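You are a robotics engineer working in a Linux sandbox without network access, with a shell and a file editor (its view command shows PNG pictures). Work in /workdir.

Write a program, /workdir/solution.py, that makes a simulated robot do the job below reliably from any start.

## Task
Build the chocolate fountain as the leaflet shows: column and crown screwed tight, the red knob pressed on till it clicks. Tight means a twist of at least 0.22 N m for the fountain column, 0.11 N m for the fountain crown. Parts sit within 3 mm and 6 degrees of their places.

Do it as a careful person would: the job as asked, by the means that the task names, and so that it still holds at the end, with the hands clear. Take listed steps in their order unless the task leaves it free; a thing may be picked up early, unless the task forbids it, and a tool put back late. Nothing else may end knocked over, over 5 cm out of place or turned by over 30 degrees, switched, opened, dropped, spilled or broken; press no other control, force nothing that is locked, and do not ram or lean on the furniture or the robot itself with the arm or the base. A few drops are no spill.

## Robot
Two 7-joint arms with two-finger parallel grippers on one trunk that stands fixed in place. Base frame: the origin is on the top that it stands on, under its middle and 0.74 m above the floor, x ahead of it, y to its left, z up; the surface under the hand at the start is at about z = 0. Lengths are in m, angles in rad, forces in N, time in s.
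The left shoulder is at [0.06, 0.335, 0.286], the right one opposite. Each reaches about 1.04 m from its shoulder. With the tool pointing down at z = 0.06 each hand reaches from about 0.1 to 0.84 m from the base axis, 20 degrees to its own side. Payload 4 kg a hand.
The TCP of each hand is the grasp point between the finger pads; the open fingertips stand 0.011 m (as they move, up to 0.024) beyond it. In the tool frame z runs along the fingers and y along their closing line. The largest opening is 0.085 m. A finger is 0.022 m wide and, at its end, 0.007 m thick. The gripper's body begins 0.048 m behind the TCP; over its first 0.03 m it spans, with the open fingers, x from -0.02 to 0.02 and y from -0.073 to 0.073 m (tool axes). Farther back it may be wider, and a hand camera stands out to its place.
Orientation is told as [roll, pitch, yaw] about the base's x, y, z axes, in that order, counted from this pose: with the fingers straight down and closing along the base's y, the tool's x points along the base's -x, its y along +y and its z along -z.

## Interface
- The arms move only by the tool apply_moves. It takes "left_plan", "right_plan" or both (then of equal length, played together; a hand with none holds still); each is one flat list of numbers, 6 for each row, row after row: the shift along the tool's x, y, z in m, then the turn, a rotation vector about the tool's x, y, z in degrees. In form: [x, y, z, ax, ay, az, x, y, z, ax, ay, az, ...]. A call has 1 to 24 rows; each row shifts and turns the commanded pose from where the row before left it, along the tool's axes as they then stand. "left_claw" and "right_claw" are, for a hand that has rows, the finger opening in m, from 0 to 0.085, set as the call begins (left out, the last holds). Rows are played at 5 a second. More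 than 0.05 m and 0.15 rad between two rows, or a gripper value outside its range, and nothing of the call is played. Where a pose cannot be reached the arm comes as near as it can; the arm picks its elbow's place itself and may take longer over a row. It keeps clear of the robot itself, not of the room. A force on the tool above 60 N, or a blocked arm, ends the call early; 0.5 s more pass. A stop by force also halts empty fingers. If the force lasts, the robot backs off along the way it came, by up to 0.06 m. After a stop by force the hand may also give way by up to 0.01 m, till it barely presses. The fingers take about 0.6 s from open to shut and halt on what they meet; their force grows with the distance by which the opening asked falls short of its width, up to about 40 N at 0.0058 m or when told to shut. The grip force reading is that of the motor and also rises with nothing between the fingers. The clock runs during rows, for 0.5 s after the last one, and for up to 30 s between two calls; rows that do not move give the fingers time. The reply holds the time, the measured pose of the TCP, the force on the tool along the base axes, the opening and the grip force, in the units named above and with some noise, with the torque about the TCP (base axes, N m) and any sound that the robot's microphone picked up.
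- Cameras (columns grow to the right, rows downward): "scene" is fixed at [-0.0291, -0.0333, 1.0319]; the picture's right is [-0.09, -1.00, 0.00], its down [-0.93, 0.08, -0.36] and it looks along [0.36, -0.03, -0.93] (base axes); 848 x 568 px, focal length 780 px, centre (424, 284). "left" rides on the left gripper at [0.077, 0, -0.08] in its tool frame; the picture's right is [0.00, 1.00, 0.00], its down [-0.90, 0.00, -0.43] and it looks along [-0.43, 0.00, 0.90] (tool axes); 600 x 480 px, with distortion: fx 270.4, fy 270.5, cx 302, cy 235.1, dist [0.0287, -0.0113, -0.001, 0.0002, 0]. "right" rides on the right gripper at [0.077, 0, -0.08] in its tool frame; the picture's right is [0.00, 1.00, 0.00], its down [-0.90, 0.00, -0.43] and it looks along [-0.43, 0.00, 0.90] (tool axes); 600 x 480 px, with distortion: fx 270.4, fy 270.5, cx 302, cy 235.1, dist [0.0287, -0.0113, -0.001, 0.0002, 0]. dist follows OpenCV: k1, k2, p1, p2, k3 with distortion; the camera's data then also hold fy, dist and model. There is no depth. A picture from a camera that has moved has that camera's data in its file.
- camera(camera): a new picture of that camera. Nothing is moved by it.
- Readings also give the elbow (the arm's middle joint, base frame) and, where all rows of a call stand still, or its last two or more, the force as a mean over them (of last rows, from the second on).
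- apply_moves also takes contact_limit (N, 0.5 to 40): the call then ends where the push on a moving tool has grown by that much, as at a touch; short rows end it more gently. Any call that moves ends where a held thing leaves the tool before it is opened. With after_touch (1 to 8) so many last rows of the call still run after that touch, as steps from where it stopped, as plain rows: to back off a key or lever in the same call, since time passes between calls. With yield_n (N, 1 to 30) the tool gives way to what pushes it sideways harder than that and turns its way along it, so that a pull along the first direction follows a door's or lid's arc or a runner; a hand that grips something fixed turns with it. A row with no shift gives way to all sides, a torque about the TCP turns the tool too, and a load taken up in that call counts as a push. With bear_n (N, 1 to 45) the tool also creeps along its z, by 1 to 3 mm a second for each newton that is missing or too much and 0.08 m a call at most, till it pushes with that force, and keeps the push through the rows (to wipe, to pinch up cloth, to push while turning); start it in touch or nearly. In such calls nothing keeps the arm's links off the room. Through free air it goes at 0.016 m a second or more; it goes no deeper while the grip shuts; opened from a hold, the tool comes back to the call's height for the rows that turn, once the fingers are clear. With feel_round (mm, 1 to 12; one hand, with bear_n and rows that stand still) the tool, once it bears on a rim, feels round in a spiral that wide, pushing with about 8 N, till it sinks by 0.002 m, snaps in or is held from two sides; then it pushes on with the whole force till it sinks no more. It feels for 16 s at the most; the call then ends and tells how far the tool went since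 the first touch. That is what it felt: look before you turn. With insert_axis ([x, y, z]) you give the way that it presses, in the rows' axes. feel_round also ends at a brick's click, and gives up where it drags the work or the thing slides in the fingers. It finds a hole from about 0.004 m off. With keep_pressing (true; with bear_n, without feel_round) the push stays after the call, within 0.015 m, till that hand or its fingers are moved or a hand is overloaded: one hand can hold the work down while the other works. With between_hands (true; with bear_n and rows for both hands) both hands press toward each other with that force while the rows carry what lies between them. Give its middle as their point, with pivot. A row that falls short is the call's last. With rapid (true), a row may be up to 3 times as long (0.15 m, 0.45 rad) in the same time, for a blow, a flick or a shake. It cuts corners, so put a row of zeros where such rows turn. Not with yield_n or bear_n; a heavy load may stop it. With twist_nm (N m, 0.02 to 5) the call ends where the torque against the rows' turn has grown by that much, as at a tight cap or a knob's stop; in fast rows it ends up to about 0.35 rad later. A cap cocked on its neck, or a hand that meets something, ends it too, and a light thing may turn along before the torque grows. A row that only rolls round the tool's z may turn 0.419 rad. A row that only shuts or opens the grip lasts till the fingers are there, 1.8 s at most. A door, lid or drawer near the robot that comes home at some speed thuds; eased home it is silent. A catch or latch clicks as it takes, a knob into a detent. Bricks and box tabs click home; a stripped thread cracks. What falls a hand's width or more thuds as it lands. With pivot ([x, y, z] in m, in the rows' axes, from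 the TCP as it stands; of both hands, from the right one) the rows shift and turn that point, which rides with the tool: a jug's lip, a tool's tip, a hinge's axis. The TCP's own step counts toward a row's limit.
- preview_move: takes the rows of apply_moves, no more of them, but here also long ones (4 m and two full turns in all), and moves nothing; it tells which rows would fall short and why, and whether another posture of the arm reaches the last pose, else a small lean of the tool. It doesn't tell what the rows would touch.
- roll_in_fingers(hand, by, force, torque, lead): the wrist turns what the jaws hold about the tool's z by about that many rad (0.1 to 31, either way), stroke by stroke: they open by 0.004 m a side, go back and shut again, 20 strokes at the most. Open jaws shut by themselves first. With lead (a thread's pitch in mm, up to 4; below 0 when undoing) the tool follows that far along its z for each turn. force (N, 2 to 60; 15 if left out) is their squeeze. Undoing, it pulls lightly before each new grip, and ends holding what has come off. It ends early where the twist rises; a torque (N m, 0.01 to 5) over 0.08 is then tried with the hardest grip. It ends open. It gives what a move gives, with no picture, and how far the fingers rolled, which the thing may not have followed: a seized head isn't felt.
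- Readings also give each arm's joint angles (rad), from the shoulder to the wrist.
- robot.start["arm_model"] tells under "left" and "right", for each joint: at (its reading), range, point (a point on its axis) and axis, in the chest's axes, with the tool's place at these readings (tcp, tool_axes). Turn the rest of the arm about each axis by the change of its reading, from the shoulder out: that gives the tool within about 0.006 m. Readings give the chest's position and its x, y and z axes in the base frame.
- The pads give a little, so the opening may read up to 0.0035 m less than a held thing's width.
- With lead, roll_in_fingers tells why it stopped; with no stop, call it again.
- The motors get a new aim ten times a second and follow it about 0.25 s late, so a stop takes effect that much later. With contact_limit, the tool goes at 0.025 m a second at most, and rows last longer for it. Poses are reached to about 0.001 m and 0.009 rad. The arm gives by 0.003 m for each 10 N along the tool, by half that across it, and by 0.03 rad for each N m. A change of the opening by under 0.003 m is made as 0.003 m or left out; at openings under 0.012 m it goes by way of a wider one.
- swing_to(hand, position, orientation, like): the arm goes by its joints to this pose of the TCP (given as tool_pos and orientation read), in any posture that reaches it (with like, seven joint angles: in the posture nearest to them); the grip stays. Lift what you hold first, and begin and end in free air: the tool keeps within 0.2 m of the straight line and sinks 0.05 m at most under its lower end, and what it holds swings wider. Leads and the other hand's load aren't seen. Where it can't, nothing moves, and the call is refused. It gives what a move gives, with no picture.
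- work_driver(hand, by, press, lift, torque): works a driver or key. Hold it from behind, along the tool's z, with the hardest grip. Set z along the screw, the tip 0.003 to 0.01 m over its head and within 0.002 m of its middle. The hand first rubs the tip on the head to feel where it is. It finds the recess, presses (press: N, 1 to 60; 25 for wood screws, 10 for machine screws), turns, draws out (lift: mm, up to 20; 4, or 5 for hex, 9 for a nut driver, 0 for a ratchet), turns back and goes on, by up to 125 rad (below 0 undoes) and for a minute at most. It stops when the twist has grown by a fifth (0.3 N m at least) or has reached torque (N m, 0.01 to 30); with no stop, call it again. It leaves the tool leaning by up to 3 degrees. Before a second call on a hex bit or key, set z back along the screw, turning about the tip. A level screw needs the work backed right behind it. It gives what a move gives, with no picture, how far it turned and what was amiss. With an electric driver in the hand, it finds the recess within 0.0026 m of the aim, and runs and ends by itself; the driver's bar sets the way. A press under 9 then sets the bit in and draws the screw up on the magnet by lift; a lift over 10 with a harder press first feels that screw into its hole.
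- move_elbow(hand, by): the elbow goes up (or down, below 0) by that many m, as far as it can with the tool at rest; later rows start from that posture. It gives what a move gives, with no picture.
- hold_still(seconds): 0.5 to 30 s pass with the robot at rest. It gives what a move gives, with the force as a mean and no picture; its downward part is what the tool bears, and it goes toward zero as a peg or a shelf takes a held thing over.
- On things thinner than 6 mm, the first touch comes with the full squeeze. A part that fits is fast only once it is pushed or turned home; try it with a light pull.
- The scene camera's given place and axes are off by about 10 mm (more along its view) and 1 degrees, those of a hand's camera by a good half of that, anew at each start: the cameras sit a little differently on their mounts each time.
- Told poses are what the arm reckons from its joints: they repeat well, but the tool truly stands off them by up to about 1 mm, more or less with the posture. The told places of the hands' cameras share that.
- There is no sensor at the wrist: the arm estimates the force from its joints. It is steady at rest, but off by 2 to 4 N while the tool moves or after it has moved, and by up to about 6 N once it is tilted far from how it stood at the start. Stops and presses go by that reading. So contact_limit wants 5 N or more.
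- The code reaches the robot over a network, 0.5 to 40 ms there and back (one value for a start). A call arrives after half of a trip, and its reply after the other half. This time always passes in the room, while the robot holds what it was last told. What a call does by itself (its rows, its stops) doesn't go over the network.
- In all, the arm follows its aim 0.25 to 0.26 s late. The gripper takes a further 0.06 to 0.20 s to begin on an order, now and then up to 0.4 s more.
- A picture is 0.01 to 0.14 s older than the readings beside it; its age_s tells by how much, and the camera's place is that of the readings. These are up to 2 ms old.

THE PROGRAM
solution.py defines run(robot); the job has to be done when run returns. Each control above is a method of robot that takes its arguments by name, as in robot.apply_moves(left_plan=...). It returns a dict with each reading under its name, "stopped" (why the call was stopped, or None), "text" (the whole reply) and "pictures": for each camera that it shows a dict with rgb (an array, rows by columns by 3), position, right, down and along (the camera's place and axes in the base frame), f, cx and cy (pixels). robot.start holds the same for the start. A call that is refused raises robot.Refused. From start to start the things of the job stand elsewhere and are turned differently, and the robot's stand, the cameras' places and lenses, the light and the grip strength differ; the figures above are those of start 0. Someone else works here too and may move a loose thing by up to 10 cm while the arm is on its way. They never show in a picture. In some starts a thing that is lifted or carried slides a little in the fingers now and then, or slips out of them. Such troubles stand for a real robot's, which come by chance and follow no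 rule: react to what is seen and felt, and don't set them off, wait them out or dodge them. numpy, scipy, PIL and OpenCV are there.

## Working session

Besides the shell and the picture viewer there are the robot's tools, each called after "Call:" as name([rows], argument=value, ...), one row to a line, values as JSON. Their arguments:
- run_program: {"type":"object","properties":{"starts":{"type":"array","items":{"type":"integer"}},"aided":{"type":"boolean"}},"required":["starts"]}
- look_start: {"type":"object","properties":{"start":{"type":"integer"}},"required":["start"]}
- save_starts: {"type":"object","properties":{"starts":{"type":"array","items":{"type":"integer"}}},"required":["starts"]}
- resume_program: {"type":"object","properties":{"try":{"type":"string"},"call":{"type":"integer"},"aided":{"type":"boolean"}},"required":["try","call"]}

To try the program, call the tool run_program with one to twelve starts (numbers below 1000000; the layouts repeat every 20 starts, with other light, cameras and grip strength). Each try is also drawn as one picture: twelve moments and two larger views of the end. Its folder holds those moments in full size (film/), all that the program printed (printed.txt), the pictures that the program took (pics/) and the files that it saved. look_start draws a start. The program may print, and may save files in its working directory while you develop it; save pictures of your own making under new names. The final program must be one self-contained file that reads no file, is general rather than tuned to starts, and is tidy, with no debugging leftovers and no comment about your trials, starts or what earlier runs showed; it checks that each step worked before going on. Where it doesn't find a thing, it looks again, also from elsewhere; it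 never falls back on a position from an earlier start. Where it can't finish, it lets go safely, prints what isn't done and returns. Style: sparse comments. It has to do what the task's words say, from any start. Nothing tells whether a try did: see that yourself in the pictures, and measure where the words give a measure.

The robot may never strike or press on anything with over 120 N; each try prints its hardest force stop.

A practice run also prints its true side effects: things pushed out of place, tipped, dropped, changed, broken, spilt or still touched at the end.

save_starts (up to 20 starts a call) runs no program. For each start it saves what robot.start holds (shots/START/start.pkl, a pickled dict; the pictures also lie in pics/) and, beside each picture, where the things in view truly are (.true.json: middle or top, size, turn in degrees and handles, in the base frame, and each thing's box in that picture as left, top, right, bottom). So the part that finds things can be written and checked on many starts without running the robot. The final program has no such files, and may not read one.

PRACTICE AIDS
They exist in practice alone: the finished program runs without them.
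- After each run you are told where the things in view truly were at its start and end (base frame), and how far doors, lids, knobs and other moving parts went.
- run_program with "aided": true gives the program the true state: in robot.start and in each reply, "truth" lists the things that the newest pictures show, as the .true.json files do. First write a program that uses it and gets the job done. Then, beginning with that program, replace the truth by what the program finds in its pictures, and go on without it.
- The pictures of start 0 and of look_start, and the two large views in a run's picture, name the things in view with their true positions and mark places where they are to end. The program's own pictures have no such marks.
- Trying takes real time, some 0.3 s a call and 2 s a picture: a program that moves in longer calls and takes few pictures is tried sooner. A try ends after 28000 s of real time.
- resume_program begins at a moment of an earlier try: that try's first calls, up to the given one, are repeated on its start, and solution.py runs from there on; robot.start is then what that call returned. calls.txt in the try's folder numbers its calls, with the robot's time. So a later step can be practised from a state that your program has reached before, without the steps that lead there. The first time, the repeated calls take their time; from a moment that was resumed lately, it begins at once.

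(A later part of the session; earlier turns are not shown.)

Call:
run_program(starts=[1,11,5], aided=true)

```text
start 1: the program ran to its end; ended at 509 s after 235 calls; force stops 0; side effects: none; picture: runs/018_start1/film.png
truly, at the start (base frame, m): fountain base middle [0.35, -0.052, 0.042], turned -97.0 degrees; fountain basin middle [0.394, 0.265, 0.021], turned -89.0 degrees; fountain auger middle [0.326, 0.115, 0.097], turned -89.0 degrees; large fountain tier middle [0.377, -0.373, 0.02], turned -94.0 degrees; middle fountain tier middle [0.255, -0.24, 0.02], turned -94.0 degrees; small fountain tier middle [0.231, -0.384, 0.02], turned -94.0 degrees; fountain column middle [0.436, 0.116, 0.079], turned -89.0 degrees; fountain crown middle [0.251, 0.304, 0.019], turned -89.0 degrees; auger knob middle [0.252, 0.204, 0.016], turned -89.0 degrees; leaflet middle [0.636, -0.162, 0.133], turned -90.0 degrees; basin tray middle [0.355, 0.22, 0.017], turned -89.0 degrees; tier tray middle [0.321, -0.315, 0.006], turned -94.0 degrees
truly, at the end (base frame, m): fountain base middle [0.35, -0.052, 0.042], turned -97.0 degrees; fountain basin middle [0.35, -0.051, 0.072], turned 76.0 degrees; fountain auger middle [0.308, -0.076, 0.171], turned -150.0 degrees; large fountain tier middle [0.377, -0.373, 0.02], turned -94.0 degrees; middle fountain tier middle [0.255, -0.24, 0.02], turned -94.0 degrees; small fountain tier middle [0.231, -0.384, 0.02], turned -94.0 degrees; fountain column middle [0.35, -0.052, 0.133], turned -170.0 degrees; fountain crown middle [0.251, 0.304, 0.019], turned -89.0 degrees; auger knob middle [0.252, 0.204, 0.016], turned -89.0 degrees
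5s l swing<swing<travel p[0.1251 0.2137 0.3057] o[  6.9 -13.  120.8] F[2.0, -0.5, 0.9] w0.0405 q[ 0.9 -0.2  0.   2.1 -0.1  1.5  0.2] dq 0.03 
REFUSED swing_to it found no way there; nothing moved {'hand': 'left', 'position': [0.01262471779378177, 0.2765611187288425, 0.33133758170579186], 'like': [1.8095784114395328, -0.23701745344520714, 0.1387135487127612, 2.1134138322328284, -0.13648001579637525, 1.7550241014350927, 0.3750507112990622], 'orientation': [0.3558602102024952, -0.38751331563351177, 1.0221533582024678]}
While trying to put on the auger: a move was refused: it found no way there; nothing moved.
== put_on auger cpu 59
REFUSED swing_to it found no way there; nothing moved {'hand': 'left', 'position': [0.05321145223133539, 0.28511101457485444, 0.2701161416722446], 'like': [1.5916963354407672, -0.11683744557718549, -0.11129963427837933, 2.269178643275632, 0.0017296501117955148, 1.5593344874476271, 0.06373759829828274], 'orientation': [0.02382121851404917, -0.5706060553074148, 1.3721864171763456]}
While trying to put on the auger: a move was refused: it found no way there; nothing moved.
== put_on auger cpu 60
REFUSED swing_to it found no way there; nothing moved {'hand': 'left', 'position': [0.05321145223133539, 0.28511101457485444, 0.2701161416722446], 'like': [1.5916963354407672, -0.11683744557718549, -0.11129963427837933, 2.269178643275632, 0.0017296501117955148, 1.5593344874476271, 0.06373759829828274], 'orientation': [0.02382121851404917, -0.5706060553074148, 1.3721864171763456]}
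While trying to put on the auger: a move was refused: it found no way there; nothing moved.
== put_on auger cpu 61
REFUSED swing_to it found no way there; nothing moved {'hand': 'left', 'position': [0.05321145223133539, 0.28511101457485444, 0.2701161416722446], 'like': [1.5916963354407672, -0.11683744557718549, -0.11129963427837933, 2.269178643275632, 0.0017296501117955148, 1.5593344874476271, 0.06373759829828274], 'orientation': [0.02382121851404917, -0.5706060553074148, 1.3721864171763456]}
While trying to put on the auger: a move was refused: it found no way there; nothing moved.
Stopped: could not put on the auger. Not done: put on the auger, put on the large tier, put on the middle tier, put on the small tier, put on the crown, screw the crown tight, put on the knob, press the knob home.
  #231 509s l swing<swing<park p[0.2499 0.309  0.4503] o[   0.     0.3 -179.9] F[0.4, -1.9, 0.1] w0.0405 q[ 0.1 -0.3 -0.   1.6  0.   1.8 -0.1] dq 0.01 
calls 231 looks 52 cpu 61

start 11: the program ran to its end; ended at 1002 s after 457 calls; force stops 0; side effects: none; picture: runs/018_start11/film.png
truly, at the start (base frame, m): fountain base middle [0.363, -0.007, 0.042], turned -98.0 degrees; fountain basin middle [0.365, 0.31, 0.021], turned -90.0 degrees; fountain auger middle [0.295, 0.16, 0.097], turned -90.0 degrees; large fountain tier middle [0.357, -0.342, 0.02], turned -91.0 degrees; middle fountain tier middle [0.229, -0.214, 0.02], turned -91.0 degrees; small fountain tier middle [0.211, -0.359, 0.02], turned -91.0 degrees; fountain column middle [0.405, 0.16, 0.079], turned -90.0 degrees; fountain crown middle [0.222, 0.35, 0.019], turned -90.0 degrees; auger knob middle [0.222, 0.25, 0.016], turned -90.0 degrees; leaflet middle [0.59, -0.005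, 0.133], turned -90.0 degrees; basin tray middle [0.325, 0.265, 0.017], turned -90.0 degrees; tier tray middle [0.298, -0.286, 0.006], turned -91.0 degrees
truly, at the end (base frame, m): fountain base middle [0.364, -0.007, 0.042], turned -103.0 degrees; fountain basin middle [0.364, -0.007, 0.072], turned 86.0 degrees; fountain auger middle [0.364, -0.007, 0.163], turned -164.0 degrees; large fountain tier middle [0.357, -0.342, 0.02], turned -91.0 degrees; middle fountain tier middle [0.229, -0.214, 0.02], turned -91.0 degrees; small fountain tier middle [0.211, -0.359, 0.02], turned -91.0 degrees; fountain column middle [0.364, -0.007, 0.133], turned 179.0 degrees; fountain crown middle [0.222, 0.35, 0.019], turned -90.0 degrees; auger knob middle [0.222, 0.25, 0.016], turned -90.0 degrees
on auger: 0.17 [ 0.0201 -0.266   0.0066] ax[0. 0.] err [-343.9 -259.   -66.4] tilt 0
  #439 942s r swing<swing<park p[ 0.251  -0.4789  0.4502] o[  -0.1    0.  -179.9] F[-0.9, -0.3, 0.7] w0.0851 q[-0.7 -0.2 -0.   1.5 -0.   1.8  0.7] dq 0.03 
  #440 946s l swing<swing<travel p[0.2503 0.3253 0.3001] o[ -0.3   0.1 -90.2] F[-0.2, -0.8, 1.6] w0.0403 q[-0.  -0.3 -0.   2.1 -0.   1.3 -1.6] dq 0.03 
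     det v[94] search<put_on auger: 0.35 [0.0159 0.3573 0.007 ] ax[-0.  0.] err [-348.1  364.4  -66. ] tilt 0
  #443 953s l swing<swing<park p[0.2499 0.3087 0.4504] o[   0.1    0.3 -179.8] F[-0.7, 1.8, 1.3] w0.0403 q[ 0.1 -0.3  0.   1.6 -0.   1.8 -0.1] dq 0.00 
  #444 958s r swing<swing<travel p[ 0.3781 -0.3117  0.3805] o[  0.2   0.  135.4] F[-1.1, -2.8, 0.5] w0.0851 q[-0.2  0.  -0.3  1.6  0.   1.5 -0.8] dq 0.25 
  #445 963s r swing<swing<travel p[ 0.3289 -0.0664  0.2998] o[-0.1  0.1 90.3] F[-1.4, -1.6, 1.8] w0.0851 q[ 0.8  0.2 -0.   1.7  0.   1.3 -2.3] dq 0.02 
     det v[95] search<put_on auger: 0.32 [0.403  0.1372 0.0067] ax[ 0. -0.] err [ 39.1 144.2 -66.3] tilt 0
  #448 970s r swing<swing<park p[ 0.3784 -0.313   0.3804] o[  0.   -0.1 134.9] F[-0.5, 0.5, 0.2] w0.0851 q[ 0.3  0.   0.2  1.6 -0.   1.5 -0.8] dq 0.22 
  #449 975s r swing<swing<park p[ 0.2507 -0.4791  0.4503] o[ -0.1   0.2 180. ] F[-1.1, 0.0, 0.6] w0.0851 q[-0.7 -0.2  0.   1.5 -0.   1.8  0.7] dq 0.00 
  #450 980s l swing<swing<travel p[0.3299 0.247  0.3003] o[  0.   -0.3 -90.1] F[-1.5, 1.1, 1.5] w0.0403 q[ 0.2 -0.  -0.1  1.9 -0.   1.3 -1.9] dq 0.08 
     det v[96] search<put_on auger: 0.17 [0.0872 0.3596 0.007 ] ax[0. 0.] err [-276.8  366.6  -66. ] tilt 0
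  #453 988s l swing<swing<park p[0.2502 0.3089 0.45  ] o[   0.     0.3 -179.8] F[1.2, 2.8, 0.8] w0.0403 q[ 0.1 -0.3  0.   1.6  0.   1.8 -0.1] dq 0.02 
  #454 994s r swing<swing<travel p[ 0.3302 -0.366   0.3002] o[ 0.2  0.  90.3] F[-0.3, -1.3, 2.7] w0.0851 q[-0.2 -0.1 -0.1  1.9 -0.   1.3 -1.4] dq 0.07 
     det v[97] search<put_on auger: 0.16 [ 0.4956 -0.4746  0.0071] ax[ 0. -0.] err [ 131.6 -467.6  -65.9] tilt 0
While trying to put on the auger: the auger was not found.
Stopped: could not put on the auger. Not done: put on the auger, put on the large tier, put on the middle tier, put on the small tier, put on the crown, screw the crown tight, put on the knob, press the knob home.
  #457 1002s r swing<swing<park p[ 0.2513 -0.4779  0.4503] o[  0.3  -0.1 179.9] F[0.7, 0.4, -1.3] w0.0851 q[-0.7 -0.2 -0.   1.5  0.   1.8  0.7] dq 0.02 
calls 457 looks 98 cpu 80

start 5: the program ran to its end; ended at 751 s after 370 calls; force stops 0; side effects: none; picture: runs/018_start5/film.png
truly, at the start (base frame, m): fountain base middle [0.395, -0.117, 0.042], turned -102.0 degrees; fountain basin middle [0.415, 0.21, 0.021], turned -90.0 degrees; fountain auger middle [0.345, 0.06, 0.097], turned -90.0 degrees; large fountain tier middle [0.386, -0.432, 0.02], turned -79.0 degrees; middle fountain tier middle [0.234, -0.334, 0.02], turned -79.0 degrees; small fountain tier middle [0.247, -0.48, 0.02], turned -79.0 degrees; fountain column middle [0.455, 0.06, 0.079], turned -90.0 degrees; fountain crown middle [0.272, 0.25, 0.019], turned -90.0 degrees; auger knob middle [0.272, 0.15, 0.016], turned -90.0 degrees; leaflet middle [0.641, -0.088, 0.133], turned -90.0 degrees; basin tray middle [0.375, 0.165, 0.017], turned -90.0 degrees; tier tray middle [0.316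, -0.39, 0.006], turned -79.0 degrees
truly, at the end (base frame, m): fountain base middle [0.395, -0.117, 0.042], turned -102.0 degrees; fountain basin middle [0.395, -0.117, 0.072], turned 60.0 degrees; fountain auger middle [0.394, -0.117, 0.163], turned -105.0 degrees; large fountain tier middle [0.386, -0.432, 0.02], turned -79.0 degrees; middle fountain tier middle [0.234, -0.334, 0.02], turned -79.0 degrees; small fountain tier middle [0.247, -0.48, 0.02], turned -79.0 degrees; fountain column middle [0.395, -0.117, 0.133], turned -168.0 degrees; fountain crown middle [0.272, 0.25, 0.019], turned -90.0 degrees; auger knob middle [0.272, 0.15, 0.016], turned -90.0 degrees
2  0.1 89.8] F[0.5, -0.4, -1.5] w0.0263 q[ 0.4 -0.  -0.   1.9 -0.   1.3  1.2] dq 0.04 
     det v[83] search<put_on auger: 0.29 [0.5823 0.1233 0.0071] ax[0. 0.] err [188.3 240.3 -65.9] tilt 0
  #355 722s l swing<swing<park p[0.2501 0.309  0.4496] o[   0.2    0.1 -180. ] F[1.6, 0.5, -1.5] w0.0263 q[ 0.1 -0.3  0.   1.6 -0.   1.8 -0.1] dq 0.01 
  #356 725s r swing<swing<travel p[ 0.33   -0.3294  0.3003] o[ -0.2  -0.1 -89.8] F[0.3, 0.3, 0.4] w0.0403 q[-0.1 -0.1 -0.1  1.9 -0.   1.3  1.6] dq 0.05 
     det v[84] search<put_on auger: 0.33 [ 0.4386 -0.2026  0.0058] ax[-0. -0.] err [ 44.6 -85.6 -67.2] tilt 0
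  #359 733s r swing<swing<travel p[ 0.4821 -0.0841  0.3004] o[  -0.1    0.  -179.9] F[-1.1, 1.5, -1.3] w0.0403 q[ 0.5  0.4  0.   1.3 -0.   1.4 -0.5] dq 0.01 
     det v[85] search<put_on auger: 0.58 [ 0.2339 -0.1457  0.007 ] ax[ 0. -0.] err [-160.1  -28.7  -66. ] tilt 0
  #362 739s r swing<swing<travel p[ 0.2334 -0.1442  0.2511] o[ -0.1  -0.3 135.1] F[0.1, 0.1, 1.5] w0.0403 q[ 0.8 -0.1 -0.   2.1 -0.   1.1 -1.6] dq 0.04 
     fit v[86] locate<check_on stack3: 0.62 [ 0.3959 -0.1151 -0.0011] ax[-0.002 -0.002] err [ 0.8  1.8 -1.6] tilt 0
     fit v[86] locate<check_on auger: 0.04 [ 0.2366 -0.1435  0.007 ] ax[0. 0.] err [-157.4  -26.5  -66. ] tilt 0
     det v[86] locate<check_on auger: 0.10 [ 0.3176 -0.0955  0.0066] ax[-0. -0.] err [-76.4  21.5 -66.4] tilt 0
  #365 741s r go<pick<put_on p[ 0.2332 -0.1467  0.2271] o[  0.   -0.3 135.1] F[-0.7, 1.2, 0.5] w0.0403 q[ 0.8 -0.  -0.   2.2 -0.   1.  -1.6] 
     fit v[87] locate<pick auger: 0.03 [ 0.235  -0.1453  0.007 ] ax[0. 0.] err [-159.   -28.3  -66. ] tilt 0
     det v[87] locate<pick auger: 0.21 [ 0.0976 -0.0358  0.0071] ax[ 0. -0.] err [-296.4   81.2  -65.9] tilt 0
While trying to put on the auger: the auger is not where it had been seen.
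Stopped: could not put on the auger. Not done: put on the auger, put on the large tier, put on the middle tier, put on the small tier, put on the crown, screw the crown tight, put on the knob, press the knob home.
  #368 743s r go<rise<back_off p[ 0.2332 -0.1463  0.2517] o[ -0.2  -0.2 135.1] F[0.6, 0.8, -1.7] w0.0403 q[ 0.8 -0.1 -0.   2.1 -0.   1.1 -1.6] 
  #369 747s r swing<swing<park p[ 0.3233 -0.3096  0.3487] o[ -0.4  -0.1 157.3] F[-0.2, 1.0, 1.1] w0.0403 q[ 0.1 -0.1  0.   1.8 -0.   1.4 -0.5] dq 0.06 
  #370 751s r swing<swing<park p[ 0.2508 -0.4786  0.4499] o[   0.     0.3 -179.9] F[-0.6, 0.5, 0.5] w0.0403 q[-0.7 -0.2  0.   1.5 -0.   1.8  0.7] dq 0.00 
calls 370 looks 88 cpu 76
```

```bash
cd /workdir && ls -l --time-style=full-iso runs/018*/printed.txt && for s in 1 11 5; do echo "== $s"; awk '/== put_on auger/{c++} c==1' runs/018_start$s/printed.txt | cut -c1-250 | head -40; done
```

```text
-rw-r--r-- 1 agent agent 32263 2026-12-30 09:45:12.088771445 +0000 runs/018_start1/printed.txt
-rw-r--r-- 1 agent agent 57770 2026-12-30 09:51:20.608754895 +0000 runs/018_start11/printed.txt
-rw-r--r-- 1 agent agent 46368 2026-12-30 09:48:14.608763248 +0000 runs/018_start5/printed.txt
== 1
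== put_on auger cpu 44
  #134 310s l swing<swing<travel p[0.3267 0.1128 0.2522] o[ -0.4   0.7 -90.2] F[0.7, -1.9, 0.7] w0.0600 q[ 0.7  0.2  0.   1.9  0.   1.1 -2.3] dq 0.01 
     fit v[29] locate<check_on stack3: 0.73 [ 0.351  -0.0521 -0.0001] ax[-0.003  0.002] err [ 0.9 -0.  -0.6] tilt 0
     fit v[29] locate<check_on middle tier: 0.72 [ 0.2557 -0.2418  0.0031] ax[ 0. -0.] err [ 0.7 -1.8 -0.9] tilt 0
     fit v[29] locate<check_on knob: 0.90 [0.2527 0.2038 0.002 ] ax[-0. -0.] err [ 0.7 -0.2 -2.5] tilt 0
     fit v[29] locate<check_on auger: 0.50 [0.3263 0.1182 0.0078] ax[ 0.003 -0.014] err [0.6 1.9 0.8] tilt 0
     det v[29] locate<check_on auger: 0.59 [0.3266 0.1184 0.0298] ax[ 0. -0.] err [ 0.6  3.4 22.8] tilt 0
While trying to put on the auger: the auger has been moved.
== 11
== put_on auger cpu 42
  #143 292s l swing<swing<travel p[0.2937 0.1594 0.2521] o[ -0.2  -0.3 -75.2] F[0.3, 0.0, 2.4] w0.0601 q[ 0.7  0.   0.1  2.  -0.   1.1 -2.4] dq 0.06 
     fit v[29] locate<check_on stack3: 0.66 [ 0.3645 -0.0084 -0.0009] ax[-0.005  0.   ] err [ 0.3 -1.4 -1.4] tilt 0
     fit v[29] locate<check_on auger: 0.49 [0.294  0.1608 0.0085] ax[0.002 0.002] err [-0.8  1.   1.5] tilt 0
     det v[29] locate<check_on auger: 0.34 [0.3    0.1365 0.0154] ax[0.001 0.   ] err [  5.1 -23.5   8.4] tilt 0
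     fit v[29] locate<check_on knob: 0.87 [0.2215 0.2496 0.0021] ax[-0. -0.] err [-0.5 -0.4 -2.4] tilt 0
  #146 295s l go<pick<put_on p[0.2956 0.1601 0.2281] o[ -0.3  -0.2 -74.8] F[-0.4, 0.7, 2.5] w0.0399 q[ 0.7  0.1  0.1  2.1 -0.   1.  -2.4] 
     fit v[30] locate<pick auger: 0.58 [0.2939 0.1621 0.0099] ax[0.002 0.002] err [-1.   2.2  2.9] tilt 0
  #149 297s l go<settle<pick p[0.2936 0.1624 0.2301] o[ -0.2  -0.3 -74.8] F[0.5, 0.5, 1.1] w0.0399 q[ 0.7  0.   0.1  2.1 -0.   1.  -2.4] 
  #150 299s l go<pick<put_on p[0.294  0.1621 0.1818] o[ -0.3  -0.2 -74.7] F[-0.4, -1.4, 3.4] w0.0399 q[ 0.7  0.1  0.1  2.2 -0.   0.8 -2.4] 
     fit v[31] locate<pick auger: 0.61 [0.2934 0.1632 0.01  ] ax[0.002 0.002] err [-1.4  3.3  3. ] tilt 0
  #153 301s l go<settle<pick p[0.2939 0.1636 0.181 ] o[ -0.3  -0.2 -74.7] F[1.1, -0.6, 1.8] w0.0399 q[ 0.7  0.1  0.1  2.2 -0.   0.8 -2.4] 
  #154 303s l grip<pick<put_on p[0.2939 0.1636 0.181 ] o[ -0.3  -0.2 -74.7] F[1.1, -0.6, 1.8] w0.0119 q[ 0.7  0.1  0.1  2.2 -0.   0.8 -2.4] 
  #155 304s l go<pick<put_on p[0.2938 0.164  0.2165] o[ -0.3  -0.3 -74.8] F[-0.9, 1.4, -0.7] w0.0119 q[ 0.7  0.1  0.1  2.1 -0.   1.  -2.4] 
  #156 306s l go<rise<pick p[0.2935 0.163  0.3975] o[ -0.3  -0.2 -74.7] F[-1.8, 1.1, 1.9] w0.0119 q[ 0.6 -0.1  0.   1.6 -0.   1.6 -2.4] 
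  #157 309s l swing<swing<travel p[ 0.2966 -0.0469  0.3985] o[  -0.1   -0.4 -149.6] F[-2.6, 0.7, 0.9] w0.0119 q[ 1.   0.3 -0.   1.2  0.   1.6 -1.5] dq 0.05 
     fit v[32] in_hand<put_on auger: 0.79 [ 0.2941 -0.048   0.2285] ax[0.022 0.012] err [2.1 1.1 4.5] tilt 0
     fit v[32] locate<put_on stack3: 0.72 [ 0.3642 -0.0069 -0.0003] ax[-0.003 -0.004] err [ 0.1 -0.1 -0.8] tilt 0
     fit v[32] seat<put_on column: 0.66 [ 0.3637 -0.0079  0.0578] ax[-0.001  0.001] err [-0.3 -0.8 -0.7] tilt 0
  #160 312s l go<settle<line_up p[ 0.3628 -0.0086  0.3962] o[   0.1    1.2 -149.6] F[-1.9, -1.7, -0.5] w0.0119 q[ 0.8  0.3 -0.   1.2  0.   1.6 -1.4] 
  #161 312s l go<settle<line_up p[ 0.3621 -0.0078  0.3971] o[   0.1    1.3 -149.7] F[-0.1, 0.1, 0.3] w0.0119 q[ 0.8  0.3 -0.   1.2  0.   1.6 -1.4] 
  #162 313s l go<settle<line_up p[ 0.3612 -0.0086  0.3966] o[   0.1    1.3 -149.7] F[1.1, 0.4, 0.5] w0.0119 q[ 0.8  0.3 -0.   1.2  0.   1.6 -1.4] 
  #163 318s l lower<insert<put_on p[ 0.3609 -0.0078  0.3086] o[  -0.1    1.3 -149.6] F[2.6, -1.9, 1.5] w0.0119 q[ 0.9  0.3  0.   1.4  0.   1.4 -1.4] 
  #164 320s l lower<insert<put_on p[ 0.362  -0.0084  0.2844] o[  -0.1    1.  -149.6] F[3.6, 0.6, 0.2] w0.0119 q[ 0.9  0.4  0.   1.5  0.   1.3 -1.4] >> ['stopped in row 8 (left hand): the force on the tool changed by as much as was asked; the commande
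  #165 322s l lower<insert<put_on p[ 0.3625 -0.0085  0.2812] o[  -0.2    1.1 -149.6] F[4.1, 0.9, 1.2] w0.0119 q[ 0.9  0.4  0.   1.5  0.   1.3 -1.4] >> ['stopped in row 3 (left hand): the force on the tool changed by as much as was asked; the commande
  #166 324s l lower<insert<put_on p[ 0.3632 -0.0075  0.2542] o[  -0.1    1.1 -149.6] F[4.7, 4.4, 1.2] w0.0119 q[ 0.9  0.4  0.   1.5  0.   1.2 -1.4] >> ['stopped in row 8 (left hand): the force on the tool changed by as much as was asked; the commande
  #167 325s l lower<insert<put_on p[ 0.3624 -0.0084  0.2518] o[  -0.2    1.2 -149.4] F[4.5, 4.2, 3.0] w0.0119 q[ 0.9  0.4  0.   1.6  0.   1.2 -1.4] 
  #168 326s l lower<insert<put_on p[ 0.3625 -0.0084  0.2494] o[  -0.2    1.3 -149.5] F[4.2, 4.8, 1.1] w0.0119 q[ 0.9  0.4  0.   1.6  0.   1.2 -1.4] 
  #169 327s l lower<insert<put_on p[ 0.3635 -0.0072  0.2473] o[   0.     1.3 -149.4] F[3.4, 1.2, 0.0] w0.0119 q[ 0.9  0.4  0.   1.6  0.   1.2 -1.4] >> ['stopped in row 4 (left hand): the force on the tool changed by as much as was asked; the commande
  #170 328s l lower<insert<put_on p[ 0.3637 -0.0073  0.2472] o[  -0.1    1.3 -149.4] F[2.2, 1.5, 0.4] w0.0119 q[ 0.9  0.4  0.   1.6  0.   1.2 -1.4] >> ['stopped in row 4 (left hand): the force on the tool changed by as much as was asked; the commande
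  #171 330s l grip<let_go<put_on p[ 0.3623 -0.0086  0.2472] o[  -0.1    1.3 -149.4] F[-1.0, -1.0, 2.2] w0.0403 q[ 0.9  0.4  0.   1.6  0.   1.2 -1.4] 
  #172 331s l go<let_go<put_on p[ 0.3629 -0.0073  0.2972] o[   0.     1.3 -149.4] F[0.0, 2.2, -0.1] w0.0403 q[ 0.9  0.4  0.   1.5  0.   1.3 -1.4] 
     fit v[33] on_fountain<put_on auger: 0.31 [ 0.364  -0.0067  0.0734] ax[-0. -0.] err [-0.   0.3  0.4] tilt 0
While trying to put on the auger: the auger does not sit right.
== 5
== put_on auger cpu 40
  #130 290s r swing<swing<travel p[ 0.389  -0.027   0.2845] o[ -2.2 -14.5 -16.5] F[0.4, 0.9, 0.9] w0.0599 q[ 0.4  0.4 -0.7  1.6  0.5  1.3  1.6] dq 0.00 
  #131 293s r swing<swing<travel p[0.3211 0.0613 0.2506] o[ -0.3 -19.8   0.1] F[0.3, 1.4, 2.3] w0.0599 q[ 1.2  0.3 -0.   1.7  0.4  1.   1.8] dq 0.03 
     fit v[26] locate<check_on stack3: 0.60 [ 0.3957 -0.1158 -0.0009] ax[-0.003 -0.004] err [ 0.6  1.  -1.4] tilt 0
     fit v[26] locate<check_on auger: 0.59 [0.3404 0.0609 0.01  ] ax[-0.     0.001] err [-4.6  1.   3. ] tilt 0
     fit v[26] locate<check_on crown: 0.69 [0.2714 0.2492 0.0053] ax[ 0.    -0.001] err [-0.6 -0.8  0.8] tilt 0
     fit v[26] locate<check_on knob: 0.76 [0.2718 0.1504 0.0039] ax[-0. -0.] err [-0.2  0.4 -0.6] tilt 0
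  #134 295s r go<pick<put_on p[0.322  0.06   0.2299] o[  0.2 -20.1  -0.1] F[-1.0, 0.0, 2.9] w0.0400 q[ 1.2  0.4 -0.   1.7  0.4  0.9  1.7] 
     fit v[27] locate<pick auger: 0.60 [0.3408 0.0607 0.009 ] ax[-0.     0.002] err [-4.2  0.9  2. ] tilt 0
  #137 297s r go<settle<pick p[0.3184 0.0618 0.2316] o[  0.2 -20.1  -0.1] F[0.3, 2.2, 2.2] w0.0400 q[ 1.2  0.4 -0.   1.7  0.4  1.   1.7] 
  #138 300s r go<pick<put_on p[0.3366 0.0607 0.1828] o[  0.1 -20.1  -0.1] F[-1.0, 2.4, 2.0] w0.0400 q[ 1.1  0.4 -0.   1.8  0.5  0.8  1.7] 
     fit v[28] locate<pick auger: 0.68 [0.3404 0.0608 0.0079] ax[0.    0.002] err [-4.6  0.9  0.9] tilt 0
  #141 302s r go<settle<pick p[0.3358 0.0612 0.1808] o[  0.1 -20.1  -0.1] F[-0.6, 2.3, 2.6] w0.0400 q[ 1.2  0.4 -0.   1.8  0.5  0.8  1.7] 
  #142 304s r grip<pick<put_on p[0.3358 0.0612 0.181 ] o[  0.1 -20.1  -0.1] F[-0.6, 2.2, 2.9] w0.0118 q[ 1.2  0.4 -0.   1.8  0.5  0.8  1.7] 
  #143 305s r go<pick<put_on p[0.3359 0.0616 0.216 ] o[  0.2 -20.1  -0.1] F[-0.1, 1.5, 1.2] w0.0118 q[ 1.1  0.4 -0.   1.7  0.4  0.9  1.7] 
  #144 307s r go<rise<pick p[0.3364 0.0616 0.3995] o[  0.  -19.9   0.1] F[-0.2, 3.2, 0.9] w0.0118 q[ 1.1  0.3 -0.1  1.3  0.3  1.4  2. ] 
  #145 309s r swing<swing<travel p[ 0.4062 -0.1186  0.3991] o[  0.3 -20.2 -14.9] F[0.6, 3.5, 0.6] w0.0118 q[0.8 0.1 0.1 1.6 0.3 1.3 2.1] dq 0.06 
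     fit v[29] in_hand<put_on auger: 0.64 [ 0.4146 -0.12    0.2267] ax[-0.025  0.01 ] err [-3.7  1.9  0.7] tilt 0
     fit v[29] locate<put_on stack3: 0.73 [ 0.3955 -0.1156 -0.001 ] ax[-0.004 -0.003] err [ 0.3  1.2 -1.5] tilt 0
     fit v[29] seat<put_on column: 0.67 [ 0.3948 -0.1163  0.0571] ax[-0.001 -0.   ] err [-0.3  0.7 -1.4] tilt 0
  #148 311s r go<settle<line_up p[ 0.3904 -0.1164  0.3991] o[  0.3 -18.6 -14.9] F[-0.6, 1.6, 1.7] w0.0118 q[0.8 0.  0.  1.6 0.3 1.4 2.1] 
  #149 316s r lower<insert<put_on p[ 0.391  -0.1157  0.3108] o[  0.3 -18.5 -15. ] F[-1.3, 2.2, 2.1] w0.0118 q[0.8 0.1 0.  1.8 0.3 1.1 2. ] 
  #150 319s r lower<insert<put_on p[ 0.3898 -0.1153  0.2542] o[  0.1 -18.5 -15. ] F[-5.3, 3.4, 5.1] w0.0118 q[0.8 0.1 0.  1.9 0.3 0.9 1.9] 
  #151 320s r lower<insert<put_on p[ 0.3917 -0.1155  0.252 ] o[  0.1 -18.3 -14.9] F[-3.9, 3.4, 3.9] w0.0118 q[0.8 0.2 0.  1.9 0.3 0.9 1.9] 
  #152 321s r lower<insert<put_on p[ 0.3912 -0.1156  0.2478] o[  0.1 -18.3 -15. ] F[-3.8, 1.4, 3.7] w0.0118 q[0.8 0.2 0.  1.9 0.3 0.9 1.9] >> ['stopped in row 4 (right hand): the force on the tool changed by as much as was asked; the commanded pose n
  #153 323s r lower<insert<put_on p[ 0.3913 -0.1156  0.2478] o[  0.1 -18.1 -15. ] F[-4.6, 1.8, 3.3] w0.0118 q[0.8 0.2 0.  1.9 0.3 0.9 1.9] >> ['stopped in row 3 (right hand): the force on the tool changed by as much as was asked; the commanded pose n
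  #154 325s r grip<let_go<put_on p[ 0.391  -0.116   0.2476] o[  0.1 -18.3 -15. ] F[1.2, 1.0, 2.4] w0.0403 q[0.8 0.2 0.  1.9 0.3 0.9 1.9] 
  #155 326s r go<let_go<put_on p[ 0.3779 -0.1117  0.2945] o[  0.5 -18.5 -15.1] F[0.2, 1.8, 2.0] w0.0403 q[0.8 0.1 0.  1.9 0.3 1.1 1.9] 
     fit v[30] on_fountain<put_on auger: 0.37 [ 0.3954 -0.116   0.0719] ax[-0.    -0.001] err [ 1.3  0.9 -1.1] tilt 0
While trying to put on the auger: the auger does not sit right.
```

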